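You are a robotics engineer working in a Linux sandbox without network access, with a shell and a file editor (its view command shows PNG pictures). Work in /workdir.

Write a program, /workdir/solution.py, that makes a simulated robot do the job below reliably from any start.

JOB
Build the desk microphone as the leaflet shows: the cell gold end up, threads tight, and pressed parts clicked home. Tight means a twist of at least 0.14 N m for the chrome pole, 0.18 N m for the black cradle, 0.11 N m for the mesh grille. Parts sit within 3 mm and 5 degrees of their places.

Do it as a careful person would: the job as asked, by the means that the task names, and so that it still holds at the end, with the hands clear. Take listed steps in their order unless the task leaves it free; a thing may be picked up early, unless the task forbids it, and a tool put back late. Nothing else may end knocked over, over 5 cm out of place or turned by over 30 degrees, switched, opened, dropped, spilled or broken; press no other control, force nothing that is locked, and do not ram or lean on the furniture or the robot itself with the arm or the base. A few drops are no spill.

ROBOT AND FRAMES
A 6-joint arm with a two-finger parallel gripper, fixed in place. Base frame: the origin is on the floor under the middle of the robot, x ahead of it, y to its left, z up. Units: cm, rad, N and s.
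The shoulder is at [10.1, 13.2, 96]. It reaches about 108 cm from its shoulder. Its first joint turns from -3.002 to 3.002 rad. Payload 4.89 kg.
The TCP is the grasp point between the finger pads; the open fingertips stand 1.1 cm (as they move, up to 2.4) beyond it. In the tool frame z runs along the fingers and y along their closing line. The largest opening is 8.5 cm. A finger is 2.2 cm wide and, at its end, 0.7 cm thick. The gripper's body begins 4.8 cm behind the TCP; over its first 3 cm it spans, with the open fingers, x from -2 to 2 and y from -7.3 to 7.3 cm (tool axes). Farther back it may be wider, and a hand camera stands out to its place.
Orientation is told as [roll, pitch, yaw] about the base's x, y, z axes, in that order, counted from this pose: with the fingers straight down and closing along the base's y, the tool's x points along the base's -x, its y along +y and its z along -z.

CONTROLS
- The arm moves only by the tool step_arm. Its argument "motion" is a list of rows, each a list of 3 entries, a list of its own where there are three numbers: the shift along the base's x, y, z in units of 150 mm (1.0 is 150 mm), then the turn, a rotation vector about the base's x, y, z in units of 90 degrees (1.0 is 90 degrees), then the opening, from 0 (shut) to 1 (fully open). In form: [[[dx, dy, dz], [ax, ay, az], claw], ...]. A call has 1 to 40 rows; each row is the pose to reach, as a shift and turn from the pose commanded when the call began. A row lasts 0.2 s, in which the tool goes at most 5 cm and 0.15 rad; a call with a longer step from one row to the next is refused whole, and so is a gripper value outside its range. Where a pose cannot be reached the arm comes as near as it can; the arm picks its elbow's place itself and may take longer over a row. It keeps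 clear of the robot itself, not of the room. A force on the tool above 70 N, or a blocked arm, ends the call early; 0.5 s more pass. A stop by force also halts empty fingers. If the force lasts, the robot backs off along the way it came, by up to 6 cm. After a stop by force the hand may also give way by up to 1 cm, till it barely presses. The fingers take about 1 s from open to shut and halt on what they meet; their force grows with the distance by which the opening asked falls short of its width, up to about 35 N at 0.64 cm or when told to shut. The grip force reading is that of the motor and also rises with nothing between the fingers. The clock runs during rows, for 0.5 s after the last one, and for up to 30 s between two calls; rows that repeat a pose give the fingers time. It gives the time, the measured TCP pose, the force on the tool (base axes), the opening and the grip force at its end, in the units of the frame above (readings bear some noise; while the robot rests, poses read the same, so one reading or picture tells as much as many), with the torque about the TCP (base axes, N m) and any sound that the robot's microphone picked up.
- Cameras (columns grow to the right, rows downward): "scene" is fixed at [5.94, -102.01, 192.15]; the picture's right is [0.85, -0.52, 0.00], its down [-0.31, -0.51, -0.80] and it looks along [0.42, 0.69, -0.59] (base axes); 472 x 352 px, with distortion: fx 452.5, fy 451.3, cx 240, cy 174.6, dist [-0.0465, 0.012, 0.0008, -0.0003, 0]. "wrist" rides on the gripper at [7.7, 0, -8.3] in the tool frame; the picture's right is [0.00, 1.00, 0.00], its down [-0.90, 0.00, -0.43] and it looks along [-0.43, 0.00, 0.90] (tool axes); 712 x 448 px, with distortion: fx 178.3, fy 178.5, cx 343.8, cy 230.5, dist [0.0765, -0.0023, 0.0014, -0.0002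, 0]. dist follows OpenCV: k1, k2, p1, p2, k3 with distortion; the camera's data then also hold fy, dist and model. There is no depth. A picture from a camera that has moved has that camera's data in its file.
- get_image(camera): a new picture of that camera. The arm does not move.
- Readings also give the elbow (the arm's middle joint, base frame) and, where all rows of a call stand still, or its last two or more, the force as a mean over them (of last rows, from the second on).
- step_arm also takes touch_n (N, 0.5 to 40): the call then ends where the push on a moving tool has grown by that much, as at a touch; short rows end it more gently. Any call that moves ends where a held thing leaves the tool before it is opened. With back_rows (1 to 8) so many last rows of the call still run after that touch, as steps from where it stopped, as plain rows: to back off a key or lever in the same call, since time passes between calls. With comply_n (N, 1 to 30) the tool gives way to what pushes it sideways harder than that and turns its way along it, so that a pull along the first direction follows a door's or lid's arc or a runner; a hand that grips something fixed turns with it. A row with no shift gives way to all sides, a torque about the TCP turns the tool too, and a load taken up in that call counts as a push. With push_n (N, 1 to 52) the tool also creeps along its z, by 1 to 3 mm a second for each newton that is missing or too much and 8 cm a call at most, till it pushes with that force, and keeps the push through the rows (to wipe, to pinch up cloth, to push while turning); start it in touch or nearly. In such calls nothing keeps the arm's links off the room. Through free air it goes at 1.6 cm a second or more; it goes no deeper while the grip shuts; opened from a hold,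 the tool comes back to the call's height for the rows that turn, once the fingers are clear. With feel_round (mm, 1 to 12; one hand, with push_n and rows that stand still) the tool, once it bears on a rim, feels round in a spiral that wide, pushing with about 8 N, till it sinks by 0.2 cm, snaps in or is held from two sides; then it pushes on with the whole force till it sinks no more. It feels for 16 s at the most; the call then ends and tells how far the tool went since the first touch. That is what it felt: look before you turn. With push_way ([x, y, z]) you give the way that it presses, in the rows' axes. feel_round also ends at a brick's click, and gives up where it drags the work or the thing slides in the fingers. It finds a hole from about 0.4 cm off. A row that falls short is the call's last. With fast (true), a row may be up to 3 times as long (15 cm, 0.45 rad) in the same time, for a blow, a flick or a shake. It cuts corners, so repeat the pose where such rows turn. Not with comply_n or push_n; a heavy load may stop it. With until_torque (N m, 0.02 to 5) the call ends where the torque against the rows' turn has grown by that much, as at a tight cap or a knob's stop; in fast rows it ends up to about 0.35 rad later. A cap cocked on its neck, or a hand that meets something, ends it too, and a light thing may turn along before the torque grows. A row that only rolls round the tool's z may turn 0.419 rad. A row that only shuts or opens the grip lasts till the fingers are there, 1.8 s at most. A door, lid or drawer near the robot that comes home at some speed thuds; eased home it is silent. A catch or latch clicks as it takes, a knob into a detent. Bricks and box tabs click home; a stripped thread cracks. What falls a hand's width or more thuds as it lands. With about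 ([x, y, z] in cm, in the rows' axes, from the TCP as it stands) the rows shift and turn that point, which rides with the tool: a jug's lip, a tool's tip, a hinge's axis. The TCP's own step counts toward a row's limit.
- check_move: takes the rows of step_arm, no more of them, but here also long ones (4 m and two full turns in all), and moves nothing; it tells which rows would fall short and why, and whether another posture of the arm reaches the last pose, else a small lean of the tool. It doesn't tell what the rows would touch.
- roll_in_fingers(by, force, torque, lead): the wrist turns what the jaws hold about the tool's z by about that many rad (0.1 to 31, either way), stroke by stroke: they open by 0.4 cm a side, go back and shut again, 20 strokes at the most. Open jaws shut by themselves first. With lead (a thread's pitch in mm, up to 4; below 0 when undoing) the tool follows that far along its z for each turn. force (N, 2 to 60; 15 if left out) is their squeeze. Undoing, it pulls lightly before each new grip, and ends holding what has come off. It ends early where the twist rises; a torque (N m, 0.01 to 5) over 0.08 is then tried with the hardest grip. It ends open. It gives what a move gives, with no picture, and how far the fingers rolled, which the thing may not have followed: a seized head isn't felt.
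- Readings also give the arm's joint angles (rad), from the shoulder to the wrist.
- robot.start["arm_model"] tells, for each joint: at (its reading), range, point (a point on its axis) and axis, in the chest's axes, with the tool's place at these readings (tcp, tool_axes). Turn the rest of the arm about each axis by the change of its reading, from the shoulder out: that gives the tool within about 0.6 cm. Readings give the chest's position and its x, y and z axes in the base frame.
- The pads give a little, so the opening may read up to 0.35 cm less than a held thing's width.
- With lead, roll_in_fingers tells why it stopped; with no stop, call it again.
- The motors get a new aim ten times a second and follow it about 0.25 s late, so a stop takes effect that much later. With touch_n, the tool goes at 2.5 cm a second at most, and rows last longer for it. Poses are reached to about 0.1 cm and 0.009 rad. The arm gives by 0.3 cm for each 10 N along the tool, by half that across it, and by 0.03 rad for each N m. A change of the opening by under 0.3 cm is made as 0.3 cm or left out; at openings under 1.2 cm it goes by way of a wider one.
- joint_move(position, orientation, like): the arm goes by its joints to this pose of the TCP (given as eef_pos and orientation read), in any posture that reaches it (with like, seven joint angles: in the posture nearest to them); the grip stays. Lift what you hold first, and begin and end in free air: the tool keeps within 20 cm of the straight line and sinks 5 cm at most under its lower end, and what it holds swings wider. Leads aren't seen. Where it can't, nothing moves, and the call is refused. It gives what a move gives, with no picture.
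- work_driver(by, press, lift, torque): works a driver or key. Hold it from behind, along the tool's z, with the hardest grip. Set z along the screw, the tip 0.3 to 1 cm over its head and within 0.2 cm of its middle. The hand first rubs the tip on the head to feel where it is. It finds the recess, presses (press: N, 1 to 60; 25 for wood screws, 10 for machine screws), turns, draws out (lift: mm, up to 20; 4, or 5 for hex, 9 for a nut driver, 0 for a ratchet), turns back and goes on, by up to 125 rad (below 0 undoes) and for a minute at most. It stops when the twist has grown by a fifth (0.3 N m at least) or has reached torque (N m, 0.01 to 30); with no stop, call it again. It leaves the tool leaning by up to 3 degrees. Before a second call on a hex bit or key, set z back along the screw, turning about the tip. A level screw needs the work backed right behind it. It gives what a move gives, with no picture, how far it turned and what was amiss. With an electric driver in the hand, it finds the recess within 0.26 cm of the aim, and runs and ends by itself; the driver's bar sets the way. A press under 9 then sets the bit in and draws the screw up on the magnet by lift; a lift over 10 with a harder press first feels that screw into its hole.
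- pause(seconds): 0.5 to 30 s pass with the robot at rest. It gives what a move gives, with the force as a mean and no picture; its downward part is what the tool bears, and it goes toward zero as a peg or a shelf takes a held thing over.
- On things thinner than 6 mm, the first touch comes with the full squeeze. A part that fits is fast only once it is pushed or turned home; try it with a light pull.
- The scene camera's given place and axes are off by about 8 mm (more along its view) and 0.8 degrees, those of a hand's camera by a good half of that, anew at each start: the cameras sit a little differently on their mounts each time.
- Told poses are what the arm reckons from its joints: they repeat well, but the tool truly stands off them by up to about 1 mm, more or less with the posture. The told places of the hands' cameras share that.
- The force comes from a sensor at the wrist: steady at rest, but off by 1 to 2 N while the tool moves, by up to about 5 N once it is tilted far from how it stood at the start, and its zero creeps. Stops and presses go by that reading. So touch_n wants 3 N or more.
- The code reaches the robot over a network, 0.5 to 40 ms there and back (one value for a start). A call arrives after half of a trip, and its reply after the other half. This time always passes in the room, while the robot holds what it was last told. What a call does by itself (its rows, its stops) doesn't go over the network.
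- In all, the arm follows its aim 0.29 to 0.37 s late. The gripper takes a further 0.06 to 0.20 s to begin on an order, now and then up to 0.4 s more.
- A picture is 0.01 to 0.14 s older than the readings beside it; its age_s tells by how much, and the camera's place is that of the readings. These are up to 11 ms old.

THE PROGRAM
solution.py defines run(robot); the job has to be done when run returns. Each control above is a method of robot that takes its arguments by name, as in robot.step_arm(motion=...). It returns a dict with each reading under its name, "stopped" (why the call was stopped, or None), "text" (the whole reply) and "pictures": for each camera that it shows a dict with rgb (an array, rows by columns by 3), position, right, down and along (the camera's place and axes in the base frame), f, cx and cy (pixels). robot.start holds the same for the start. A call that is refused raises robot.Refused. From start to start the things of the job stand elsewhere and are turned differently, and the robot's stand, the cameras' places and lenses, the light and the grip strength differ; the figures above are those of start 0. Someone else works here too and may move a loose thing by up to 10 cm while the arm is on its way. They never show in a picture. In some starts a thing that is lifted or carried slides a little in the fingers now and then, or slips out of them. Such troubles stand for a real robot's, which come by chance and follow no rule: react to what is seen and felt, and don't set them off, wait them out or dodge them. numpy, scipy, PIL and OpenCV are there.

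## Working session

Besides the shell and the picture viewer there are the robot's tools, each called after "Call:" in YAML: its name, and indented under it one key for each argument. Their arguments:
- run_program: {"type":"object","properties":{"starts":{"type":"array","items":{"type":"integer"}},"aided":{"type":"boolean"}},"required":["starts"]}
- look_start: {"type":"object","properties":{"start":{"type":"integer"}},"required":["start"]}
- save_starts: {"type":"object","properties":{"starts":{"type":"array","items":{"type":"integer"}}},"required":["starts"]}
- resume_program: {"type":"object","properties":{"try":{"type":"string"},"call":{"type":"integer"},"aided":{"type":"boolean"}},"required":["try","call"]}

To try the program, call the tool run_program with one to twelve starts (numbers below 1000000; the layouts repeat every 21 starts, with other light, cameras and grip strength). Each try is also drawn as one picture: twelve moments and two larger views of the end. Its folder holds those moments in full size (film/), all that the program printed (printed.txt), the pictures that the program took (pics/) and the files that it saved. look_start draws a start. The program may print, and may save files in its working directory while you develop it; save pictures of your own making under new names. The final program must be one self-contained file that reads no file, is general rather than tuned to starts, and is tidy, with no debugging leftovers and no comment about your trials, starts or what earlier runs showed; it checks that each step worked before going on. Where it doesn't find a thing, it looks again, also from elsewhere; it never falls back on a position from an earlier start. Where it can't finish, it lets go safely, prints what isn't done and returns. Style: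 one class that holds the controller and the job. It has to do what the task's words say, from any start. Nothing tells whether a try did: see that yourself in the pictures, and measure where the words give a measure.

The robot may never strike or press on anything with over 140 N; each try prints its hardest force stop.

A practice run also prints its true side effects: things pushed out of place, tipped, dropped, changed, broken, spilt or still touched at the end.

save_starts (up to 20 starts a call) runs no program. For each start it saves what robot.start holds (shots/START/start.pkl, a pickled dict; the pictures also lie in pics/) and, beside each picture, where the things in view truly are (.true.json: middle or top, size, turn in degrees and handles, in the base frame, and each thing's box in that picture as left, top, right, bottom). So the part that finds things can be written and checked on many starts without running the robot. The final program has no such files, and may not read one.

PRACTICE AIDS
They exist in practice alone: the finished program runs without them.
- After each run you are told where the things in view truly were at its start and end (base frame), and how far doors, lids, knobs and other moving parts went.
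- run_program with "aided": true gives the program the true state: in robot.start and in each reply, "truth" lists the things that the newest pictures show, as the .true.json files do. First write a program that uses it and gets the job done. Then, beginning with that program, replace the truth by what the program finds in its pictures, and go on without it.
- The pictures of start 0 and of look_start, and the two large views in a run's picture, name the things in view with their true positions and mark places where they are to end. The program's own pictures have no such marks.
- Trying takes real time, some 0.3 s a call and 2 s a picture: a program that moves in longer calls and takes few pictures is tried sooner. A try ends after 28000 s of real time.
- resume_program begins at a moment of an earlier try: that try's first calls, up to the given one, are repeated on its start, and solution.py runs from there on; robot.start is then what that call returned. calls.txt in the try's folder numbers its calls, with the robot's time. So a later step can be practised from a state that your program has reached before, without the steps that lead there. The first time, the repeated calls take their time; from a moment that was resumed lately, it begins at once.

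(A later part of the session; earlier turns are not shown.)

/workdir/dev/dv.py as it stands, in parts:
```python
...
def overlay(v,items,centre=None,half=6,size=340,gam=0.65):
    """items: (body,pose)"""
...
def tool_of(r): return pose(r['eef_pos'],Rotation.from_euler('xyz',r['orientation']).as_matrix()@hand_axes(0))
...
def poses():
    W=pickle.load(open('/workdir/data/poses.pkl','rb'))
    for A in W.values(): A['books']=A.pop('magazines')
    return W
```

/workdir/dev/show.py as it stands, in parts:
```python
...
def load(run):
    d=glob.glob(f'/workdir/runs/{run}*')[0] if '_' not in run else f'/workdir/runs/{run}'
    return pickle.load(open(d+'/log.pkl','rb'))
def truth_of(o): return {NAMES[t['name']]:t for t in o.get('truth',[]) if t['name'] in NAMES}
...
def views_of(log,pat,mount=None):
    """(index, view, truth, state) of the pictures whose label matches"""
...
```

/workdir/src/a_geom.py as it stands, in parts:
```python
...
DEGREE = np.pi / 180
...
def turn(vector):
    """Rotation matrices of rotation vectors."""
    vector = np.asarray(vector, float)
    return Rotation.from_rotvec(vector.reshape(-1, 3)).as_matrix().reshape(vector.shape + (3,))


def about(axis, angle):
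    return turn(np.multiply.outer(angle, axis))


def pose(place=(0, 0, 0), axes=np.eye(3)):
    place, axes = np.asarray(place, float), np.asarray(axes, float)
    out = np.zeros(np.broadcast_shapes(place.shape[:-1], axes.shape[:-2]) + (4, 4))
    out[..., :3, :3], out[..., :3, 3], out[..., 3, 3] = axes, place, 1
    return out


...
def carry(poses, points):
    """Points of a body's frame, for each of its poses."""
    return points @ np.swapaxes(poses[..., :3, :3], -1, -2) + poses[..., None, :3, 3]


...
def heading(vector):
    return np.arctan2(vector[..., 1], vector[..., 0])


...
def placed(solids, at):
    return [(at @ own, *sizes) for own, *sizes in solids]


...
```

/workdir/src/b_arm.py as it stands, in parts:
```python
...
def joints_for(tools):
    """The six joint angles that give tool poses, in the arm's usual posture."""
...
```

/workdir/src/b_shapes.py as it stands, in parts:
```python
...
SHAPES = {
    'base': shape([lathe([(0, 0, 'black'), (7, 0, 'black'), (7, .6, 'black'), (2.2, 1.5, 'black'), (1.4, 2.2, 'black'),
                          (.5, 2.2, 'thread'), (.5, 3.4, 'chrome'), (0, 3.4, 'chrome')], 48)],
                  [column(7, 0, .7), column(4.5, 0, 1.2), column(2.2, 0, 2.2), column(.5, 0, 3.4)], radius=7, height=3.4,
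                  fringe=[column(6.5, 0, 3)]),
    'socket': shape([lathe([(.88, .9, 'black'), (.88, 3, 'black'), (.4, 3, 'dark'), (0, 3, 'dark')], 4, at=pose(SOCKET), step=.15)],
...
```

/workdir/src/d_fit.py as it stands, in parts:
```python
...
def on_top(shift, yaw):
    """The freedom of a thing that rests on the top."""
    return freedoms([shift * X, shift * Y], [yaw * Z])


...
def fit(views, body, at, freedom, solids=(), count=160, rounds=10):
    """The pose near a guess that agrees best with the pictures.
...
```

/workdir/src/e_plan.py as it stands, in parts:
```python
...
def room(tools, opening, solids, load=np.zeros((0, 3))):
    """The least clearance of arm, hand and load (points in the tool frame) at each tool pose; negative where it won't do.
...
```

```bash
cd /workdir/dev; python show.py 025_start4 "shield" | cut -c1-260 | head -120
```

```text
378 eld)/fetch_shield/find_socket/study/travel 23  t999 [ 86.05  11.37 106.48] q6 -0.98 F [1.8, -1.1, -0.1] Tz 0.05 w 6.04 
379 eld)/fetch_shield/find_socket/study/travel 18  t1004 [86.71  8.58 94.38] q6 -2.13 F [2.4, -1.8, -0.1] Tz 0.13 w 6.04 
381 eld)/fetch_shield/find_socket/study/travel 23  t1009 [71.44 15.   96.84] q6 -0.09 F [0.1, 0.8, -3.7] Tz -0.01 w 6.04 
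382 eld)/fetch_shield/find_socket/study/travel 7  t1011 [76.05 16.75 94.37] q6 0.05 F [-0.7, 0.8, -3.5] Tz -0.01 w 6.04 
384 eld)/fetch_shield/find_socket/study/travel 23  t1016 [81.97 24.39 96.04] q6 1.94 F [-0.7, -0.1, 0.7] Tz 0.06 w 6.04 
385 eld)/fetch_shield/find_socket/study/travel 5  t1018 [84.62 25.07 94.34] q6 1.94 F [-0.6, -0.3, 0.9] Tz 0.04 w 6.04 
387 eld)/fetch_shield/find_socket/study/travel 23  t1027 [ 78.6   16.11 103.47] q6 0.15 F [0.8, -0.8, 1.8] Tz -0.08 w 6.04 
388 eld)/fetch_shield/find_socket/study/travel 23  t1032 [ 80.66   7.24 106.35] q6 -2.41 F [2.2, -2.0, 0.4] Tz 0.04 w 6.04 
389 eld)/fetch_shield/find_socket/study/travel 11  t1035 [86.72  7.8  88.33] q6 -2.39 F [2.2, -2.1, 1.0] Tz 0.04 w 6.04 
391 eld)/fetch_shield/find_socket/study/travel 12  t1038 [82.74  7.89 88.26] q6 -1.24 F [1.7, -0.6, -2.9] Tz 0.16 w 6.04 
393 eld)/fetch_shield/find_socket/study/travel 10  t1041 [80.89 10.21 88.27] q6 -0.31 F [0.6, 0.6, -3.9] Tz 0.03 w 6.04 
394 (shield)/fetch_shield/find_socket FIT socket moved [0. 0. 0.] 1.7deg err None tilt None col 2.89 lin 0.28 area 2480
395 (shield)/fetch_shield/study/travel 21  t1046 [ 74.82 -18.32  90.4 ] q6 -1.08 F [-0.1, 0.2, -3.7] Tz 0.02 w 6.04 
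397 (shield)/fetch_shield/study/travel 19  t1051 [ 74.77 -13.83  90.36] q6 0.14 F [-1.4, 0.9, -2.6] Tz 0.04 w 6.04 
399 (shield)/fetch_shield/study/travel 23  t1057 [ 73.01  -6.03 124.21] q6 1.35 F [-0.7, 0.0, -0.8] Tz 0.03 w 6.04 
400 (shield)/fetch_shield/study/travel 19  t1062 [ 82.63 -13.9   90.37] q6 2.48 F [0.9, -2.1, 3.4] Tz -0.24 w 6.04 
401 (shield)/fetch_shield/confirm/refit FIT shield moved [1.8 0.  0. ] 15.0deg err [0.8 1.  0.5] tilt 0 col 1.38 lin 0.47 area 7855
402 (shield)/fetch_shield/take/approach/travel 23  t1070 [ 78.21  -7.11 103.2 ] q6 0.77 F [1.1, -0.2, -2.8] Tz 0.1 w 3.33 
403 (shield)/fetch_shield/take/approach/travel 23  t1076 [ 74.71 -18.33  90.85] q6 -1.41 F [0.6, -0.1, -3.5] Tz 0.07 w 3.33 
404 (shield)/fetch_shield/take/approach/travel 4  t1077 [ 76.35 -18.6   89.41] q6 -1.39 F [0.6, -0.3, -3.2] Tz 0.1 w 3.33 
405 (shield)/fetch_shield/take/confirm/refit FIT shield moved [-0.8 -0.8  0. ] 7.6deg err [0.  0.2 0.5] tilt 0 col 1.57 lin 0.48 area 9478
406 d)/fetch_shield/take/close_on/settle/glide 5  t1079 [ 76.17 -18.16  89.13] q6 -1.22 F [0.8, -0.3, -3.6] Tz 0.1 w 3.33 
407 d)/fetch_shield/take/close_on/settle/glide 4  t1080 [ 76.17 -18.16  89.13] q6 -1.21 F [0.5, -0.1, -3.7] Tz 0.08 w 3.33 
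408 d)/fetch_shield/take/close_on/settle/glide 4  t1082 [ 76.16 -18.17  89.04] q6 -1.21 F [0.6, -0.2, -3.6] Tz 0.08 w 3.33 
409 d)/fetch_shield/take/close_on/feel_towards 15 touch_n=4 t1086 [ 77.96 -16.73  86.02] q6 -1.17 F [0.5, -0.4, -3.4] Tz 0.1 w 3.33 
410 (shield)/fetch_shield/take/close_on/grip 1  t1087 [ 77.96 -16.73  86.02] q6 -1.17 F [0.4, -0.2, -3.2] Tz 0.09 w 1.6 
411 (shield)/fetch_shield/take/sight_held FIT shield moved [ 2.1  1.5 -3. ] 0.7deg err [ 1.7  2.2 -3.5] tilt 0 col 1.21 lin 0.44 area 1652
412 (shield)/fetch_shield/take/glide 6  t1089 [ 77.95 -16.72  88.99] q6 -1.17 F [0.8, 0.1, -4.8] Tz 0.05 w 1.6 
413 (shield)/offer/travel 19  t1094 [85.48 10.43 90.7 ] q6 -2.44 F [2.3, -2.7, 0.4] Tz -0.01 w 1.56 
414 (shield)/offer/sight_held FIT shield moved [-1.4  1.7 -6.8] 2.1deg err [-0.2  1.2 -4.5] tilt 1 col 1.04 lin 0.47 area 1744
414 (shield)/offer/refit FIT base moved [ 0.  -0.2  0. ] 0.0deg err [-0.5  1.   0. ] tilt 0 col 2.78 lin 0.47 area 7769
415 (shield)/offer/settle/glide 5  t1096 [85.44 10.42 88.86] q6 -2.44 F [2.6, -2.3, 0.8] Tz 0.06 w 1.56 
416 (shield)/offer/settle/glide 4  t1097 [85.45 10.43 88.84] q6 -2.44 F [2.5, -2.5, 0.4] Tz 0.03 w 1.56 
417 (shield)/offer/feel_towards 22 touch_n=4 t1099 [85.45 10.39 88.07] q6 -2.44 F [3.3, -2.4, 0.4] Tz 0.09 w 1.56 row 9: touch
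418 (shield)/offer 4 push_n=8 feel_round=4 t1102 [85.52 10.34 87.34] q6 -2.46 F [2.9, -2.3, 2.1] Tz 0.03 w 1.56 the tool went since the first touch: [0.06, -0.03, -0.7] | row 4: it sank and bears again, or is held from two sides
419 (shield)/offer 9 push_n=1 t1105 [85.53 10.35 87.38] q6 -2.46 F [2.3, -2.0, 0.5] Tz 0.04 w 1.56 
419 (shield)/offer SETBACK ('the shield does not go in',)
448 eld)/fetch_shield/find_socket/study/travel 23  t1178 [ 86.05  11.29 106.41] q6 -0.94 F [1.9, -1.1, 0.3] Tz 0.06 w 6.0 
449 eld)/fetch_shield/find_socket/study/travel 18  t1182 [86.75  8.51 94.46] q6 -2.13 F [1.9, -1.8, -0.2] Tz 0.11 w 6.0 
451 eld)/fetch_shield/find_socket/study/travel 23  t1188 [71.43 15.04 96.87] q6 -0.09 F [-0.1, 0.6, -3.7] Tz -0.02 w 6.0 
452 eld)/fetch_shield/find_socket/study/travel 7  t1190 [76.02 16.64 94.43] q6 0.04 F [-0.6, 0.6, -3.7] Tz 0.0 w 6.0 
454 eld)/fetch_shield/find_socket/study/travel 23  t1195 [82.01 24.35 96.03] q6 1.94 F [-1.2, 0.2, 0.6] Tz 0.07 w 6.0 
455 eld)/fetch_shield/find_socket/study/travel 5  t1197 [84.55 25.14 94.39] q6 1.94 F [-1.2, 0.3, 0.7] Tz 0.1 w 6.0 
457 eld)/fetch_shield/find_socket/study/travel 23  t1206 [ 78.64  16.13 103.55] q6 0.15 F [0.4, -0.7, 2.0] Tz -0.06 w 6.0 
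458 eld)/fetch_shield/find_socket/study/travel 23  t1211 [ 80.9    7.19 106.35] q6 -2.41 F [2.1, -1.9, 0.6] Tz 0.03 w 6.0 
459 eld)/fetch_shield/find_socket/study/travel 11  t1214 [86.81  7.85 88.28] q6 -2.39 F [2.2, -1.8, 0.3] Tz 0.06 w 6.0 
461 eld)/fetch_shield/find_socket/study/travel 12  t1217 [82.89  7.8  88.26] q6 -1.24 F [1.7, -0.7, -2.8] Tz 0.16 w 6.0 
463 eld)/fetch_shield/find_socket/study/travel 10  t1220 [81.01 10.15 88.3 ] q6 -0.31 F [0.1, 0.4, -4.2] Tz 0.01 w 6.0 
464 (shield)/fetch_shield/find_socket FIT socket moved [0. 0. 0.] 0.4deg err None tilt None col 2.90 lin 0.29 area 2559
465 (shield)/fetch_shield/study/travel 21  t1226 [ 74.78 -18.19  90.39] q6 -1.08 F [0.0, 0.3, -4.1] Tz 0.02 w 6.0 
467 (shield)/fetch_shield/study/travel 19  t1230 [ 74.79 -13.82  90.42] q6 0.14 F [-1.5, 1.4, -2.9] Tz -0.01 w 6.0 
469 (shield)/fetch_shield/study/travel 23  t1236 [ 72.91  -6.02 124.09] q6 1.35 F [0.0, 0.4, -0.7] Tz 0.01 w 6.0 
470 (shield)/fetch_shield/study/travel 19  t1241 [ 82.59 -13.82  90.45] q6 2.48 F [0.3, -1.7, 3.2] Tz -0.19 w 6.0 
471 (shield)/fetch_shield/confirm/refit FIT shield moved [ 0.7 -1.1  0. ] 6.4deg err [0.4 0.7 0.5] tilt 0 col 1.47 lin 0.47 area 6706
472 (shield)/fetch_shield/take/approach/travel 23  t1250 [ 67.6  -13.23 126.25] q6 1.63 F [-0.9, 0.4, -0.1] Tz 0.05 w 3.29 heard: thud, thud, thud
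473 (shield)/fetch_shield/take/approach/travel 23  t1255 [ 74.12 -12.99  90.3 ] q6 0.50 F [-1.6, 1.1, -2.2] Tz 0.07 w 3.29 
474 (shield)/fetch_shield/take/approach/travel 4  t1256 [ 76.35 -13.43  89.57] q6 0.49 F [-1.9, 1.3, -2.0] Tz 0.08 w 3.29 
475 (shield)/fetch_shield/take/confirm/refit FIT shield moved [-0.2 -0.1  0. ] 13.6deg err [671.1 674.6 915.5] tilt 91 col 0.82 lin 0.36 area 9357
476 d)/fetch_shield/take/close_on/settle/glide 6  t1259 [ 77.16 -13.12  89.16] q6 0.77 F [-1.3, 0.7, -1.0] Tz 0.08 w 3.29 
477 d)/fetch_shield/take/close_on/settle/glide 4  t1260 [ 77.24 -13.16  89.17] q6 0.77 F [-1.4, 0.9, -1.2] Tz 0.09 w 3.29 
478 d)/fetch_shield/take/close_on/settle/glide 4  t1262 [ 77.17 -13.08  89.05] q6 0.77 F [-1.4, 0.9, -1.1] Tz 0.08 w 3.29 
479 d)/fetch_shield/take/close_on/feel_towards 15 touch_n=4 t1265 [ 78.25 -15.26  86.05] q6 0.74 F [-1.3, 0.9, -0.7] Tz 0.08 w 3.29 
480 (shield)/fetch_shield/take/close_on/grip 1  t1266 [ 78.18 -15.35  86.07] q6 0.74 F [-1.5, 1.3, -1.2] Tz 0.09 w 0.0 
481 (shield)/fetch_shield/take/close_on/grip 1  t1268 [ 78.18 -15.35  86.07] q6 0.74 F [-1.4, 1.2, -0.9] Tz 0.08 w 3.29 
482 (shield)/fetch_shield/take/close_on/glide 6  t1270 [ 77.21 -13.16  89.14] q6 0.77 F [-1.2, 0.3, -1.8] Tz 0.07 w 3.29 
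482 (shield)/fetch_shield/take/close_on SETBACK ('the fingers have not got hold of the shield',)
504 (shield) SETBACK ('the shield is not to be seen',)
526 eld)/fetch_shield/find_socket/study/travel 23  t1384 [ 79.67  11.08 106.21] q6 -0.70 F [1.4, -1.5, 0.2] Tz 0.02 w 6.04 
527 eld)/fetch_shield/find_socket/study/travel 20  t1389 [86.75  8.46 94.45] q6 -2.13 F [1.8, -2.2, -0.2] Tz 0.09 w 6.04 
529 eld)/fetch_shield/find_socket/study/travel 23  t1394 [71.55 15.   96.9 ] q6 -0.10 F [-0.4, 0.6, -3.6] Tz 0.0 w 6.04 
530 eld)/fetch_shield/find_socket/study/travel 7  t1396 [76.15 16.67 94.32] q6 0.05 F [-0.6, 0.9, -4.0] Tz -0.03 w 6.04 
532 eld)/fetch_shield/find_socket/study/travel 23  t1402 [82.12 24.22 96.1 ] q6 1.93 F [-1.4, -0.3, 0.7] Tz 0.1 w 6.04 
533 eld)/fetch_shield/find_socket/study/travel 5  t1403 [84.59 25.12 94.39] q6 1.94 F [-1.2, -0.2, 0.6] Tz 0.1 w 6.04 
535 eld)/fetch_shield/find_socket/study/travel 23  t1413 [ 78.69  16.02 103.52] q6 0.15 F [0.3, -1.0, 2.0] Tz -0.07 w 6.04 
536 eld)/fetch_shield/find_socket/study/travel 23  t1418 [ 80.91   7.16 106.38] q6 -2.41 F [2.0, -1.6, 0.4] Tz 0.04 w 6.04 
537 eld)/fetch_shield/find_socket/study/travel 11  t1421 [86.9   7.69 88.31] q6 -2.39 F [2.1, -2.2, 1.0] Tz 0.04 w 6.04 
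539 eld)/fetch_shield/find_socket/study/travel 12  t1424 [82.91  7.81 88.29] q6 -1.25 F [1.6, -0.8, -3.3] Tz 0.16 w 6.04 
541 eld)/fetch_shield/find_socket/study/travel 10  t1427 [81.13 10.14 88.26] q6 -0.31 F [0.1, 0.4, -4.3] Tz 0.01 w 6.04 
542 (shield)/fetch_shield/find_socket FIT socket moved [0. 0. 0.] 1.0deg err None tilt None col 2.86 lin 0.29 area 2563
543 (shield)/fetch_shield/study/travel 23  t1433 [ 79.41 -30.9   91.47] q6 0.34 F [-0.8, 1.0, -1.9] Tz 0.02 w 6.04 
544 (shield)/fetch_shield/study/travel 13  t1436 [ 80.4  -48.2   87.35] q6 0.59 F [-1.2, 0.6, -0.2] Tz 0.09 w 6.04 
546 (shield)/fetch_shield/study/travel 6  t1438 [ 81.47 -47.98  87.44] q6 0.89 F [-0.9, 0.1, 0.4] Tz 0.06 w 6.04 
548 (shield)/fetch_shield/study/travel 6  t1440 [ 82.73 -48.12  87.39] q6 1.21 F [-0.4, -0.5, 1.3] Tz 0.0 w 6.04 
549 (shield)/fetch_shield/confirm/refit FIT shield moved [-119.7  279.5    0. ] 30.0deg err [514.7 643.1 802. ] tilt 91 col 0.16 lin 0.00 area 6349
549 (shield)/fetch_shield/confirm SETBACK ('the shield is not where it was',)
572 (shield) SETBACK ('the shield is not to be seen',)
```

```bash
cd /workdir/dev; python - <<'E'
from show import *
log=load('025_start4')
k=0
for n,kw,o,w,st in log:
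    if n in('get_image','step_arm'): k+=1
    if n in('get_image','step_arm') and 425<k<480:
        T=truth_of(o); t=T.get('shield')
        if t: print(k,'/'.join(w)[-40:],{a:t[a] for a in t if a not in('name','box')})
E
```

```text
426 survey/tour/travel {'centre': [78.7, -16.2, 92.1], 'size': [1.6, 8.0, 22.7], 'yaw': 2.0, 'tilt': 0, 'foot_top_z': [80.8, 103.5]}
427 survey/tour/travel {'centre': [78.7, -16.2, 92.1], 'size': [1.6, 8.0, 22.7], 'yaw': 2.0, 'tilt': 0, 'foot_top_z': [80.8, 103.5]}
428 survey/tour/look {'centre': [78.7, -16.2, 92.1], 'size': [1.6, 8.0, 22.7], 'yaw': 2.0, 'tilt': 0, 'foot_top_z': [80.8, 103.5]}
429 survey/tour/travel {'centre': [78.7, -16.2, 92.1], 'size': [1.6, 8.0, 22.7], 'yaw': 2.0, 'tilt': 0, 'foot_top_z': [80.8, 103.5]}
430 survey/tour/look {'centre': [78.7, -16.2, 92.1], 'size': [1.6, 8.0, 22.7], 'yaw': 2.0, 'tilt': 0, 'foot_top_z': [80.8, 103.5]}
431 survey/tour/travel {'centre': [78.7, -16.2, 92.1], 'size': [1.6, 8.0, 22.7], 'yaw': 2.0, 'tilt': 0, 'foot_top_z': [80.8, 103.5]}
432 survey/tour/look {'centre': [78.7, -16.2, 92.1], 'size': [1.6, 8.0, 22.7], 'yaw': 2.0, 'tilt': 0, 'foot_top_z': [80.8, 103.5]}
433 survey/tour/travel {'centre': [78.7, -16.2, 92.1], 'size': [1.6, 8.0, 22.7], 'yaw': 2.0, 'tilt': 0, 'foot_top_z': [80.8, 103.5]}
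434 survey/tour/look {'centre': [78.7, -16.2, 92.1], 'size': [1.6, 8.0, 22.7], 'yaw': 2.0, 'tilt': 0, 'foot_top_z': [80.8, 103.5]}
435 survey/tour/travel {'centre': [78.7, -16.2, 92.1], 'size': [1.6, 8.0, 22.7], 'yaw': 2.0, 'tilt': 0, 'foot_top_z': [80.8, 103.5]}
436 survey/tour/look {'centre': [78.7, -16.2, 92.1], 'size': [1.6, 8.0, 22.7], 'yaw': 2.0, 'tilt': 0, 'foot_top_z': [80.8, 103.5]}
437 survey/tour/travel {'centre': [78.7, -16.2, 92.1], 'size': [1.6, 8.0, 22.7], 'yaw': 2.0, 'tilt': 0, 'foot_top_z': [80.8, 103.5]}
438 survey/tour/look {'centre': [78.7, -16.2, 92.1], 'size': [1.6, 8.0, 22.7], 'yaw': 2.0, 'tilt': 0, 'foot_top_z': [80.8, 103.5]}
439 survey/tour/travel {'centre': [78.7, -16.2, 92.1], 'size': [1.6, 8.0, 22.7], 'yaw': 2.0, 'tilt': 0, 'foot_top_z': [80.8, 103.5]}
440 survey/tour/look {'centre': [78.7, -16.2, 92.1], 'size': [1.6, 8.0, 22.7], 'yaw': 2.0, 'tilt': 0, 'foot_top_z': [80.8, 103.5]}
441 survey/tour/travel {'centre': [78.7, -16.2, 92.1], 'size': [1.6, 8.0, 22.7], 'yaw': 2.0, 'tilt': 0, 'foot_top_z': [80.8, 103.5]}
442 survey/tour/look {'centre': [78.7, -16.2, 92.1], 'size': [1.6, 8.0, 22.7], 'yaw': 2.0, 'tilt': 0, 'foot_top_z': [80.8, 103.5]}
443 examine/travel {'centre': [78.7, -16.2, 92.1], 'size': [1.6, 8.0, 22.7], 'yaw': 2.0, 'tilt': 0, 'foot_top_z': [80.8, 103.5]}
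444 examine/look {'centre': [78.7, -16.2, 92.1], 'size': [1.6, 8.0, 22.7], 'yaw': 2.0, 'tilt': 0, 'foot_top_z': [80.8, 103.5]}
445 examine/travel {'centre': [78.7, -16.2, 92.1], 'size': [1.6, 8.0, 22.7], 'yaw': 2.0, 'tilt': 0, 'foot_top_z': [80.8, 103.5]}
446 examine/travel {'centre': [78.7, -16.2, 92.1], 'size': [1.6, 8.0, 22.7], 'yaw': 2.0, 'tilt': 0, 'foot_top_z': [80.8, 103.5]}
447 examine/look {'centre': [78.7, -16.2, 92.1], 'size': [1.6, 8.0, 22.7], 'yaw': 2.0, 'tilt': 0, 'foot_top_z': [80.8, 103.5]}
448 d)/fetch_shield/find_socket/study/travel {'centre': [78.7, -16.2, 92.1], 'size': [1.6, 8.0, 22.7], 'yaw': 2.0, 'tilt': 0, 'foot_top_z': [80.8, 103.5]}
449 d)/fetch_shield/find_socket/study/travel {'centre': [78.7, -16.2, 92.1], 'size': [1.6, 8.0, 22.7], 'yaw': 2.0, 'tilt': 0, 'foot_top_z': [80.8, 103.5]}
450 eld)/fetch_shield/find_socket/study/look {'centre': [78.7, -16.2, 92.1], 'size': [1.6, 8.0, 22.7], 'yaw': 2.0, 'tilt': 0, 'foot_top_z': [80.8, 103.5]}
451 d)/fetch_shield/find_socket/study/travel {'centre': [78.7, -16.2, 92.1], 'size': [1.6, 8.0, 22.7], 'yaw': 2.0, 'tilt': 0, 'foot_top_z': [80.8, 103.5]}
452 d)/fetch_shield/find_socket/study/travel {'centre': [78.7, -16.2, 92.1], 'size': [1.6, 8.0, 22.7], 'yaw': 2.0, 'tilt': 0, 'foot_top_z': [80.8, 103.5]}
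453 eld)/fetch_shield/find_socket/study/look {'centre': [78.7, -16.2, 92.1], 'size': [1.6, 8.0, 22.7], 'yaw': 2.0, 'tilt': 0, 'foot_top_z': [80.8, 103.5]}
454 d)/fetch_shield/find_socket/study/travel {'centre': [78.7, -16.2, 92.1], 'size': [1.6, 8.0, 22.7], 'yaw': 2.0, 'tilt': 0, 'foot_top_z': [80.8, 103.5]}
455 d)/fetch_shield/find_socket/study/travel {'centre': [78.7, -16.2, 92.1], 'size': [1.6, 8.0, 22.7], 'yaw': 2.0, 'tilt': 0, 'foot_top_z': [80.8, 103.5]}
456 eld)/fetch_shield/find_socket/study/look {'centre': [78.7, -16.2, 92.1], 'size': [1.6, 8.0, 22.7], 'yaw': 2.0, 'tilt': 0, 'foot_top_z': [80.8, 103.5]}
457 d)/fetch_shield/find_socket/study/travel {'centre': [78.7, -16.2, 92.1], 'size': [1.6, 8.0, 22.7], 'yaw': 2.0, 'tilt': 0, 'foot_top_z': [80.8, 103.5]}
458 d)/fetch_shield/find_socket/study/travel {'centre': [78.7, -16.2, 92.1], 'size': [1.6, 8.0, 22.7], 'yaw': 2.0, 'tilt': 0, 'foot_top_z': [80.8, 103.5]}
459 d)/fetch_shield/find_socket/study/travel {'centre': [78.7, -16.2, 92.1], 'size': [1.6, 8.0, 22.7], 'yaw': 2.0, 'tilt': 0, 'foot_top_z': [80.8, 103.5]}
460 eld)/fetch_shield/find_socket/study/look {'centre': [78.7, -16.2, 92.1], 'size': [1.6, 8.0, 22.7], 'yaw': 2.0, 'tilt': 0, 'foot_top_z': [80.8, 103.5]}
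461 d)/fetch_shield/find_socket/study/travel {'centre': [78.7, -16.2, 92.1], 'size': [1.6, 8.0, 22.7], 'yaw': 2.0, 'tilt': 0, 'foot_top_z': [80.8, 103.5]}
462 eld)/fetch_shield/find_socket/study/look {'centre': [78.7, -16.2, 92.1], 'size': [1.6, 8.0, 22.7], 'yaw': 2.0, 'tilt': 0, 'foot_top_z': [80.8, 103.5]}
463 d)/fetch_shield/find_socket/study/travel {'centre': [78.7, -16.2, 92.1], 'size': [1.6, 8.0, 22.7], 'yaw': 2.0, 'tilt': 0, 'foot_top_z': [80.8, 103.5]}
464 eld)/fetch_shield/find_socket/study/look {'centre': [78.7, -16.2, 92.1], 'size': [1.6, 8.0, 22.7], 'yaw': 2.0, 'tilt': 0, 'foot_top_z': [80.8, 103.5]}
465 semble(shield)/fetch_shield/study/travel {'centre': [78.7, -16.2, 92.1], 'size': [1.6, 8.0, 22.7], 'yaw': 2.0, 'tilt': 0, 'foot_top_z': [80.8, 103.5]}
466 assemble(shield)/fetch_shield/study/look {'centre': [78.7, -16.2, 92.1], 'size': [1.6, 8.0, 22.7], 'yaw': 2.0, 'tilt': 0, 'foot_top_z': [80.8, 103.5]}
467 semble(shield)/fetch_shield/study/travel {'centre': [78.7, -16.2, 92.1], 'size': [1.6, 8.0, 22.7], 'yaw': 2.0, 'tilt': 0, 'foot_top_z': [80.8, 103.5]}
468 assemble(shield)/fetch_shield/study/look {'centre': [78.7, -16.2, 92.1], 'size': [1.6, 8.0, 22.7], 'yaw': 2.0, 'tilt': 0, 'foot_top_z': [80.8, 103.5]}
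469 semble(shield)/fetch_shield/study/travel {'centre': [78.7, -16.2, 92.1], 'size': [1.6, 8.0, 22.7], 'yaw': 2.0, 'tilt': 0, 'foot_top_z': [80.8, 103.5]}
470 semble(shield)/fetch_shield/study/travel {'centre': [78.7, -16.2, 92.1], 'size': [1.6, 8.0, 22.7], 'yaw': 2.0, 'tilt': 0, 'foot_top_z': [80.8, 103.5]}
471 assemble(shield)/fetch_shield/study/look {'centre': [78.7, -16.2, 92.1], 'size': [1.6, 8.0, 22.7], 'yaw': 2.0, 'tilt': 0, 'foot_top_z': [80.8, 103.5]}
472 hield)/fetch_shield/take/approach/travel {'centre': [11.6, -83.6, 0.6], 'size': [1.6, 8.0, 22.7], 'yaw': -126.0, 'tilt': 91, 'foot_top_z': [-0.4, 1.7]}
473 hield)/fetch_shield/take/approach/travel {'centre': [11.6, -83.6, 0.6], 'size': [1.6, 8.0, 22.7], 'yaw': -126.0, 'tilt': 91, 'foot_top_z': [-0.4, 1.7]}
474 hield)/fetch_shield/take/approach/travel {'centre': [11.6, -83.6, 0.6], 'size': [1.6, 8.0, 22.7], 'yaw': -126.0, 'tilt': 91, 'foot_top_z': [-0.4, 1.7]}
475 assemble(shield)/fetch_shield/take/look {'centre': [11.6, -83.6, 0.6], 'size': [1.6, 8.0, 22.7], 'yaw': -126.0, 'tilt': 91, 'foot_top_z': [-0.4, 1.7]}
476 /fetch_shield/take/close_on/settle/glide {'centre': [11.6, -83.6, 0.6], 'size': [1.6, 8.0, 22.7], 'yaw': -126.0, 'tilt': 91, 'foot_top_z': [-0.4, 1.7]}
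477 /fetch_shield/take/close_on/settle/glide {'centre': [11.6, -83.6, 0.6], 'size': [1.6, 8.0, 22.7], 'yaw': -126.0, 'tilt': 91, 'foot_top_z': [-0.4, 1.7]}
478 /fetch_shield/take/close_on/settle/glide {'centre': [11.6, -83.6, 0.6], 'size': [1.6, 8.0, 22.7], 'yaw': -126.0, 'tilt': 91, 'foot_top_z': [-0.4, 1.7]}
479 /fetch_shield/take/close_on/feel_towards {'centre': [11.6, -83.6, 0.6], 'size': [1.6, 8.0, 22.7], 'yaw': -126.0, 'tilt': 91, 'foot_top_z': [-0.4, 1.7]}
```

```bash
cd /workdir/dev; cat > t21.py <<'E'
from show import *
log=load('025_start4')
k=0
for n,kw,o,w,st in log:
    if n in('get_image','step_arm'): k+=1
    if n=='step_arm':
        if k in (400,402,470,472):
            t0=tool_of(last); rows=kw['motion']
            P=np.array([pose(t0[:3,3]+15*np.array(r[0]),turn(np.array(r[1])*np.pi/2)@t0[:3,:3]) for r in rows])
            sh=pose([78.7,-16.2,80.8],about(Z,2*DEGREE))
            est=st['things']['shield']
            print(k,'est yaw',heading(est[:3,0])/DEGREE,est[:3,3])
            for op in (6.0,3.3):
                print(op,room(P,op,placed(SHAPES['shield'].bulk,sh)))
            print('est',room(P,6,placed(SHAPES['shield'].bulk,est)))
            print(P[:,:3,3].T); print(joints_for(P).T)
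            print(o['text'])
        last=o
E
python t21.py
```

```text
400 est yaw -0.5642694539896682 [ 78.7 -16.1  80.8]
6.0 [18.87 16.56 14.23 11.91  9.63  7.4   5.3   3.51  2.61  2.07  1.39  1.57  1.65  1.44  1.09  2.35  2.35  2.35  2.35]
3.3 [18.42 16.13 13.84 11.56  9.26  6.99  4.78  2.76  1.51  0.77  0.26  0.6   0.81  1.44  1.09  2.35  2.35  2.35  2.35]
est [18.83 16.52 14.2  11.88  9.59  7.36  5.24  3.44  2.53  2.05  1.35  1.47  1.51  1.3   0.9   2.16  2.16  2.16  2.16]
[[ 74.13  75.16  76.12  77.    77.81  78.53  79.18  79.73  80.21  80.6   80.9   81.11  81.23  81.26  81.21  82.61  82.61  82.61  82.61]
 [ -6.69  -7.33  -7.95  -8.55  -9.12  -9.68 -10.21 -10.71 -11.2  -11.66 -12.09 -12.5  -12.89 -13.25 -13.59 -13.84 -13.84 -13.84 -13.84]
 [122.21 120.2  118.14 116.02 113.86 111.66 109.42 107.14 104.83 102.5  100.14  97.76  95.36  92.95  90.54  90.4   90.4   90.4   90.4 ]]
[[-0.24 -0.24 -0.24 -0.24 -0.24 -0.24 -0.24 -0.24 -0.24 -0.24 -0.23 -0.23 -0.23 -0.23 -0.23 -0.23 -0.23 -0.23 -0.23]
 [ 0.39  0.44  0.49  0.54  0.6   0.65  0.7   0.75  0.8   0.85  0.91  0.96  1.01  1.06  1.11  1.21  1.21  1.21  1.21]
 [ 0.95  0.91  0.88  0.84  0.81  0.77  0.74  0.7   0.67  0.63  0.59  0.56  0.52  0.49  0.45  0.27  0.27  0.27  0.27]
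 [ 1.49  1.46  1.43  1.41  1.38  1.35  1.32  1.3   1.27  1.24  1.21  1.19  1.16  1.13  1.1   1.01  1.01  1.01  1.01]
 [ 1.72  1.74  1.76  1.77  1.79  1.81  1.83  1.84  1.86  1.88  1.9   1.92  1.93  1.95  1.97  1.97  1.97  1.97  1.97]
 [ 1.43  1.5   1.58  1.65  1.73  1.8   1.88  1.95  2.03  2.1   2.18  2.25  2.33  2.41  2.48  2.48  2.48  2.48  2.48]]
time_s: 1061.7
eef_pos: [82.63, -13.9, 90.37]
orientation: [-0.007, -0.597, -2.616]
contact_force: [0.9, -2.1, 3.4]
mean force: [0.45, -1.76, 3.75]
wrist_torque: [0.38, -0.14, -0.24]
opening: 6.04
grip_force: 0.1
joint angles: [-0.232, 1.215, 0.0, 0.253, 1.004, 1.962, 2.478]
elbow: [44.9, -8.5, 110.8]
joints allow a turn about the tool's z of: [0.524, -5.411]
chest position: [0.0, 0.01, 95.98]
chest axes: [[1.0, 0.0, 0.0], [0.0, 1.0, 0.0], [0.0, 0.0, 1.0]]
402 est yaw 14.462515969548322 [ 78.88 -16.1   80.8 ]
6.0 [1.42 1.4  1.62 1.73 2.03 2.59 3.37 4.33 5.36 6.71 8.07 9.52 8.63 7.83 7.12 6.5  5.8  5.08 4.47 3.82 3.82 3.82 3.82]
3.3 [1.37 1.4  1.62 1.73 2.03 2.59 3.35 4.24 5.45 6.71 8.07 9.52 8.63 7.83 7.12 6.5  5.8  5.08 4.34 3.38 3.38 3.38 3.38]
est [1.82 1.67 1.77 1.77 2.05 2.59 3.35 4.3  5.41 6.65 8.02 9.5  8.61 7.81 7.1  6.48 5.8  5.09 4.47 3.49 3.49 3.49 3.49]
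[[ 81.27  81.25  81.27  81.31  81.37  81.41  81.42  81.38  81.27  81.07  80.75  80.3   80.12  79.92  79.69  79.44  79.17  78.88  78.56  78.22  78.22  78.22  78.22]
 [-13.65 -12.62 -11.55 -10.43  -9.28  -8.11  -6.92  -5.73  -4.53  -3.34  -2.15  -0.97  -1.78  -2.59  -3.38  -4.17  -4.94  -5.7   -6.44  -7.17  -7.17  -7.17  -7.17]
 [ 92.14  92.97  93.91  94.97  96.14  97.44  98.87 100.42 102.09 103.86 105.74 107.71 107.14 106.56 105.99 105.42 104.85 104.28 103.72 103.16 103.16 103.16 103.16]]
[[-0.23 -0.25 -0.26 -0.27 -0.28 -0.29 -0.31 -0.32 -0.33 -0.34 -0.35 -0.37 -0.38 -0.39 -0.41 -0.42 -0.43 -0.45 -0.46 -0.47 -0.47 -0.47 -0.47]
 [ 1.12  1.07  1.01  0.96  0.9   0.85  0.79  0.74  0.68  0.63  0.57  0.52  0.51  0.51  0.5   0.5   0.49  0.49  0.48  0.48  0.48  0.48  0.48]
 [ 0.39  0.46  0.53  0.6   0.67  0.74  0.81  0.88  0.95  1.02  1.09  1.16  1.19  1.21  1.24  1.26  1.29  1.31  1.34  1.36  1.36  1.36  1.36]
 [ 1.05  1.11  1.16  1.22  1.28  1.33  1.39  1.44  1.5   1.56  1.61  1.67  1.69  1.71  1.74  1.76  1.78  1.81  1.83  1.85  1.85  1.85  1.85]
 [ 1.96  1.88  1.79  1.71  1.63  1.54  1.46  1.37  1.29  1.21  1.12  1.04  1.03  1.03  1.02  1.02  1.02  1.01  1.01  1.    1.    1.    1.  ]
 [ 2.48  2.42  2.35  2.29  2.23  2.17  2.11  2.05  1.99  1.92  1.86  1.8   1.67  1.54  1.41  1.28  1.15  1.02  0.89  0.76  0.76  0.76  0.76]]
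time_s: 1070.4
eef_pos: [78.21, -7.11, 103.2]
orientation: [0.447, 0.371, -1.15]
contact_force: [1.1, -0.2, -2.8]
mean force: [1.28, -0.46, -2.63]
wrist_torque: [0.18, 0.01, 0.1]
opening: 3.33
grip_force: 0.0
joint angles: [-0.473, 0.475, 0.0, 1.367, 1.861, 0.998, 0.768]
elbow: [23.6, -8.21, 133.79]
joints allow a turn about the tool's z of: [2.269, -3.84]
chest position: [0.0, 0.01, 95.98]
chest axes: [[1.0, 0.0, 0.0], [0.0, 1.0, 0.0], [0.0, 0.0, 1.0]]
470 est yaw 2.325460917046298 [ 78.67 -16.02  80.8 ]
6.0 [18.83 16.52 14.2  11.88  9.6   7.37  5.27  3.46  2.56  2.14  1.47  1.64  1.7   1.46  1.09  2.33  2.33  2.33  2.33]
3.3 [18.38 16.1  13.81 11.54  9.25  6.98  4.77  2.74  1.46  0.82  0.32  0.65  0.85  1.46  1.09  2.33  2.33  2.33  2.33]
est [18.76 16.46 14.13 11.82  9.54  7.32  5.22  3.44  2.58  1.97  1.28  1.46  1.55  1.4   1.07  2.35  2.35  2.35  2.35]
[[ 74.04  75.07  76.04  76.92  77.73  78.46  79.11  79.67  80.15  80.54  80.85  81.06  81.19  81.23  81.18  82.58  82.58  82.58  82.58]
 [ -6.7   -7.33  -7.94  -8.53  -9.1   -9.65 -10.17 -10.67 -11.15 -11.6  -12.03 -12.44 -12.82 -13.18 -13.51 -13.76 -13.76 -13.76 -13.76]
 [122.17 120.16 118.1  116.   113.84 111.64 109.4  107.13 104.82 102.49 100.13  97.75  95.36  92.95  90.54  90.4   90.4   90.4   90.4 ]]
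[[-0.24 -0.24 -0.24 -0.24 -0.24 -0.24 -0.24 -0.24 -0.23 -0.23 -0.23 -0.23 -0.23 -0.23 -0.23 -0.23 -0.23 -0.23 -0.23]
 [ 0.39  0.44  0.49  0.54  0.59  0.65  0.7   0.75  0.8   0.85  0.9   0.96  1.01  1.06  1.11  1.21  1.21  1.21  1.21]
 [ 0.95  0.92  0.88  0.84  0.81  0.77  0.74  0.7   0.67  0.63  0.6   0.56  0.53  0.49  0.46  0.27  0.27  0.27  0.27]
 [ 1.49  1.46  1.43  1.41  1.38  1.35  1.32  1.3   1.27  1.24  1.21  1.19  1.16  1.13  1.11  1.01  1.01  1.01  1.01]
 [ 1.72  1.74  1.76  1.78  1.79  1.81  1.83  1.85  1.86  1.88  1.9   1.92  1.93  1.95  1.97  1.97  1.97  1.97  1.97]
 [ 1.43  1.5   1.58  1.65  1.73  1.8   1.88  1.95  2.03  2.1   2.18  2.26  2.33  2.41  2.48  2.48  2.48  2.48  2.48]]
time_s: 1240.6
eef_pos: [82.59, -13.82, 90.45]
orientation: [0.004, -0.599, -2.616]
contact_force: [0.3, -1.7, 3.2]
mean force: [0.35, -1.53, 3.6]
wrist_torque: [0.32, -0.19, -0.19]
opening: 6.0
grip_force: 0.1
joint angles: [-0.23, 1.197, 0.0, 0.29, 1.028, 1.97, 2.48]
elbow: [44.71, -8.3, 111.49]
joints allow a turn about the tool's z of: [0.524, -5.411]
chest position: [0.0, 0.01, 95.98]
chest axes: [[1.0, 0.0, 0.0], [0.0, 1.0, 0.0], [0.0, 0.0, 1.0]]
472 est yaw -4.0804269028823414 [ 78.74 -16.13  80.8 ]
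6.0 [ 2.06  1.85  1.43  0.73  0.54  0.92  1.24  2.77  4.62  6.69  8.83 10.94 13.04 15.13 17.21 19.27 21.31 23.32 25.3  22.91 22.91 22.91 22.91]
3.3 [ 2.06  1.15  0.31 -0.47 -0.66 -0.44  0.21  1.89  3.98  6.16  8.31 10.45 12.6  14.72 16.83 18.91 20.96 22.98 24.97 22.56 22.56 22.56 22.56]
est [ 1.72  1.59  1.3   0.78  0.73  1.06  1.31  2.77  4.62  6.69  8.83 10.94 13.04 15.13 17.22 19.28 21.32 23.33 25.31 22.92 22.92 22.92 22.92]
[[ 81.96  81.26  80.52  80.36  80.09  79.72  79.23  78.64  77.95  77.17  76.28  75.31  74.25  73.11  71.89  70.6   69.24  67.82  66.34  67.62  67.62  67.62  67.62]
 [-13.71 -13.58 -13.45 -13.65 -13.82 -13.97 -14.08 -14.17 -14.22 -14.24 -14.23 -14.19 -14.11 -14.01 -13.87 -13.69 -13.49 -13.26 -12.99 -13.29 -13.29 -13.29 -13.29]
 [ 92.37  94.26  96.13  98.49 100.83 103.14 105.42 107.66 109.86 112.01 114.1  116.13 118.1  120.   121.82 123.57 125.23 126.81 128.3  126.25 126.25 126.25 126.25]]
[[-0.23 -0.23 -0.23 -0.24 -0.24 -0.24 -0.25 -0.25 -0.26 -0.26 -0.26 -0.27 -0.27 -0.28 -0.28 -0.28 -0.29 -0.29 -0.3  -0.3  -0.3  -0.3  -0.3 ]
 [ 1.16  1.12  1.09  1.03  0.97  0.92  0.86  0.8   0.75  0.69  0.64  0.58  0.52  0.47  0.41  0.36  0.3   0.24  0.19  0.2   0.2   0.2   0.2 ]
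 [ 0.31  0.34  0.37  0.41  0.46  0.51  0.56  0.6   0.65  0.7   0.75  0.79  0.84  0.89  0.94  0.98  1.03  1.08  1.13  1.17  1.17  1.17  1.17]
 [ 1.02  1.    0.99  1.03  1.07  1.1   1.14  1.18  1.21  1.25  1.29  1.32  1.36  1.4   1.43  1.47  1.51  1.54  1.58  1.65  1.65  1.65  1.65]
 [ 1.97  1.97  1.97  1.97  1.96  1.96  1.96  1.95  1.95  1.95  1.94  1.94  1.94  1.93  1.93  1.93  1.92  1.92  1.92  1.91  1.91  1.91  1.91]
 [ 2.48  2.48  2.48  2.43  2.38  2.33  2.28  2.23  2.18  2.13  2.09  2.04  1.99  1.94  1.89  1.84  1.79  1.74  1.69  1.63  1.63  1.63  1.63]]
time_s: 1249.7
eef_pos: [67.6, -13.23, 126.25]
orientation: [0.314, -0.307, -2.025]
contact_force: [-0.9, 0.4, -0.1]
mean force: [-0.64, 0.25, -0.24]
wrist_torque: [-0.09, -0.13, 0.05]
opening: 3.29
grip_force: 0.2
joint angles: [-0.297, 0.199, 0.0, 1.173, 1.651, 1.911, 1.63]
elbow: [14.3, -1.78, 137.71]
joints allow a turn about the tool's z of: [1.396, -4.538]
chest position: [0.0, 0.01, 95.98]
chest axes: [[1.0, 0.0, 0.0], [0.0, 1.0, 0.0], [0.0, 0.0, 1.0]]
heard: thud, thud, thud
```

```bash
cd /workdir/dev; python show.py 025_start5 "fit|setback" | cut -c1-220 | head -50; python show.py 025_start8 "assemble" | cut -c1-220 | head -40
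```

```text
18 survey/refit FIT leaflet moved [ 3.8 -4.   0. ] 2.1deg err None tilt None col 0.85 lin 0.46 area 56644
18 survey/refit FIT leaflet moved [-0.  -2.7  0. ] 0.5deg err None tilt None col 0.92 lin 0.49 area 55210
18 survey/refit FIT base moved [-2.6 -6.7  0. ] 0.0deg err [ 0.2 -0.5  0. ] tilt 0 col 2.81 lin 0.57 area 15466
18 survey/refit FIT fern moved [ -3.8 -10.2   0. ] 0.0deg err None tilt None col 2.21 lin 0.33 area 8091
18 survey/refit FIT books moved [ 2.2 -7.4  0. ] 0.2deg err None tilt None col 2.60 lin 0.00 area 15162
18 survey/refit FIT cradle moved [-3.  -5.9  0. ] 0.0deg err [-0.5 -0.7  0. ] tilt 0 col 2.62 lin 0.48 area 3234
18 survey/refit FIT capsule moved [-2.3 -4.8  0. ] 0.0deg err [-0.1 -0.1  0. ] tilt 0 col 2.20 lin 0.61 area 1242
18 survey/refit FIT ring moved [-2.8 -7.7  0. ] 0.0deg err [-0.9 -0.4  0.5] tilt 0 col 2.85 lin 0.63 area 786
18 survey/refit FIT leaflet moved [ 0.3 -0.3  0. ] 0.1deg err None tilt None col 1.02 lin 0.50 area 52448
18 survey/refit FIT base moved [0.4 0.  0. ] 0.0deg err [ 0.6 -0.5  0. ] tilt 0 col 2.81 lin 0.57 area 15466
18 survey/refit FIT fern moved [-0.2  0.4  0. ] 0.0deg err None tilt None col 2.22 lin 0.33 area 8196
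18 survey/refit FIT books moved [1.1 0.  0. ] 0.4deg err None tilt None col 2.69 lin 0.00 area 14914
18 survey/refit FIT cradle moved [0.3 0.3 0. ] 0.0deg err [-0.1 -0.4  0. ] tilt 0 col 2.62 lin 0.48 area 3229
18 survey/refit FIT capsule moved [0.2 0.1 0. ] 0.0deg err [ 0.2 -0.1  0. ] tilt 0 col 2.17 lin 0.61 area 1239
18 survey/refit FIT ring moved [0.4 0.  0. ] 0.0deg err [-0.5 -0.4  0.5] tilt 0 col 2.86 lin 0.63 area 786
18 survey/refit FIT shield moved [ 0.6 -0.3  0. ] 0.1deg err [ 0.3 -0.4  0.5] tilt 0 col 2.23 lin 0.58 area 4667
18 survey/refit FIT pen pot moved [0.2 0.7 0. ] 0.0deg err None tilt None col 0.98 lin 0.48 area 2167
18 survey/refit FIT block moved [0.5 0.  0. ] 0.0deg err [-0.4  1.5  0. ] tilt 0 col 1.80 lin 0.35 area 6970
18 survey/refit FIT barrel moved [0.2 0.2 0. ] 0.0deg err [-1.3 -0.8  0. ] tilt 90 col 2.16 lin 0.45 area 3675
18 survey/refit FIT grille moved [0.3 0.2 0. ] 0.2deg err [ 0.3 -0.6  0.5] tilt 90 col 2.21 lin 0.49 area 2882
18 survey/refit FIT cell moved [ 0.5 -0.1  0. ] 0.0deg err [ 0.1 -0.6  0. ] tilt 0 col 2.85 lin 0.58 area 619
18 survey/refit FIT pole moved [ 0.2 -0.1  0. ] 0.2deg err [204.1 447.    0. ] tilt 90 col 1.42 lin 0.47 area 1440
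24 examine FIT stack moved [-0.6  0.9  0. ] 0.0deg err [-0.   0.4  0. ] tilt 0 col 2.84 lin 0.46 area 13456
24 examine FIT stack moved [-0.   0.8  0. ] 0.0deg err [0.5 0.3 0. ] tilt 0 col 2.75 lin 0.45 area 13190
24 (pole)/fetch SETBACK ('the pole cannot be got at',)
41 survey/refit FIT leaflet moved [-0.4 -0.4  0. ] 0.2deg err None tilt None col 1.03 lin 0.50 area 52364
41 survey/refit FIT base moved [ 0.  -0.8  0. ] 0.0deg err [ 0.3 -0.4  0. ] tilt 0 col 2.78 lin 0.57 area 15626
41 survey/refit FIT fern moved [-0.2 -4.5  0. ] 0.0deg err None tilt None col 2.18 lin 0.34 area 8384
41 survey/refit FIT books moved [-0.1 -1.5  0. ] 0.7deg err None tilt None col 2.67 lin 0.00 area 15211
41 survey/refit FIT cradle moved [ 0.2 -0.2  0. ] 0.0deg err [ 0.1 -0.7  0. ] tilt 0 col 2.63 lin 0.47 area 3216
41 survey/refit FIT capsule moved [ 0.  -0.3  0. ] 0.0deg err [ 0.2 -0.4  0. ] tilt 0 col 2.15 lin 0.61 area 1220
41 survey/refit FIT ring moved [-0.  -0.1  0. ] 0.0deg err [-0.5 -0.5  0.5] tilt 0 col 2.87 lin 0.63 area 786
41 survey/refit FIT shield moved [-0.1  0.3  0. ] 0.1deg err [ 0.2 -0.1  0.5] tilt 0 col 2.30 lin 0.58 area 4858
41 survey/refit FIT pen pot moved [ 0.4 -0.5  0. ] 0.0deg err None tilt None col 1.04 lin 0.49 area 2132
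41 survey/refit FIT block moved [ 0.1 -0.5  0. ] 0.2deg err [-0.3  1.   0. ] tilt 0 col 1.73 lin 0.37 area 6927
41 survey/refit FIT barrel moved [ 0. -0.  0.] 0.2deg err [-1.3 -0.8  0. ] tilt 90 col 2.17 lin 0.45 area 3717
41 survey/refit FIT grille moved [ 0.  -0.1  0. ] 0.2deg err [ 0.3 -0.6  0.5] tilt 90 col 2.20 lin 0.49 area 2893
41 survey/refit FIT cell moved [-0.1  0.   0. ] 0.0deg err [ 0.  -0.6  0. ] tilt 0 col 2.86 lin 0.57 area 610
41 survey/refit FIT pole moved [-0.   0.6  0. ] 0.0deg err [204.1 447.7   0. ] tilt 90 col 1.47 lin 0.46 area 1496
41 survey/refit FIT leaflet moved [0.  0.1 0. ] 0.0deg err None tilt None col 1.03 lin 0.49 area 52456
41 survey/refit FIT base moved [ 0.1 -0.5  0. ] 0.0deg err [ 0.3 -0.2  0. ] tilt 0 col 2.78 lin 0.57 area 15629
41 survey/refit FIT fern moved [-0.1 -4.6  0. ] 0.0deg err None tilt None col 2.15 lin 0.34 area 8507
41 survey/refit FIT books moved [-0.3 -0.3  0. ] 0.1deg err None tilt None col 2.65 lin 0.00 area 15378
41 survey/refit FIT cradle moved [ 0.4 -0.   0. ] 0.0deg err [ 0.2 -0.5  0. ] tilt 0 col 2.63 lin 0.47 area 3222
41 survey/refit FIT capsule moved [ 0.2 -0.   0. ] 0.0deg err [ 0.4 -0.1  0. ] tilt 0 col 2.17 lin 0.61 area 1228
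41 survey/refit FIT ring moved [-0.1  0.1  0. ] 0.0deg err [-0.5 -0.3  0.5] tilt 0 col 2.87 lin 0.63 area 786
41 survey/refit FIT shield moved [-0.4  0.6  0. ] 0.2deg err [-0.1  0.2  0.5] tilt 0 col 2.31 lin 0.57 area 4888
41 survey/refit FIT pen pot moved [ 0.4 -0.5  0. ] 0.0deg err None tilt None col 1.05 lin 0.48 area 2146
41 survey/refit FIT block moved [-0.1 -0.1  0. ] 0.3deg err [-0.5  1.3  0. ] tilt 0 col 1.72 lin 0.37 area 6947
41 survey/refit FIT barrel moved [0.2 0.1 0. ] 0.2deg err [-1.1 -0.7  0. ] tilt 90 col 2.17 lin 0.45 area 3719
```

```bash
cd /workdir/dev; cat > t22.py <<'E'
from show import *
log=load('025_start5')
V=views_of(log,'tour')[:8]
st=[l[4] for l in log if l[0]=='setback'][0]
at=st['things']['pole']; print(at, st['things']['leaflet'], carry(np.linalg.inv(st['things']['leaflet']),at[None,:3,3]))
for v in V: v.at=v.told@st['mount']
t=V[0].truth.get('pole') or V[3].truth['pole']; print(t)
W=poses()[5]
ims=[overlay(v,[(SHAPES['pole'],at)],half=12,size=220) for v in V]+[overlay(v,[(SHAPES['pole'],W['pole'])],half=12,size=220) for v in V]
cv2.imwrite('/workdir/pics/a.png',np.vstack([np.hstack(ims[:8]),np.hstack(ims[8:])]))
print(vars(fit(V,SHAPES['pole'],W['pole'],on_top(.2,.05),[])))
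E
python t22.py
```

```text
[[-0.    1.   -0.1  95.39]
 [-0.   -0.1  -1.   43.73]
 [-1.    0.    0.   81.1 ]
 [ 0.    0.    0.    1.  ]] [[  1.     0.01   0.   104.78]
 [ -0.01   1.     0.    22.97]
 [  0.     0.     1.    80.  ]
 [  0.     0.     0.     1.  ]] [[-9.5  20.71  1.1 ]]
{'name': 'chrome pole', 'centre': [74.6, -4.9, 81.1], 'size': [2.2, 2.2, 7.9], 'yaw': 100.0, 'tilt': 90, 'foot_top_z': [80.0, 82.2]}
{'at': array([[-0.  , -0.98, -0.18, 75.38],
       [ 0.  , -0.18,  0.98, -8.8 ],
       [-1.  ,  0.  ,  0.  , 81.08],
       [ 0.  ,  0.  ,  0.  ,  1.  ]]), 'score': np.float64(9563.105145475774), 'area': np.float64(1626.589903942729), 'colour': np.float64(1.7093923183602224), 'lines': np.float64(0.4491666732765555), 'quality': np.float64(5.302725704572667)}
```

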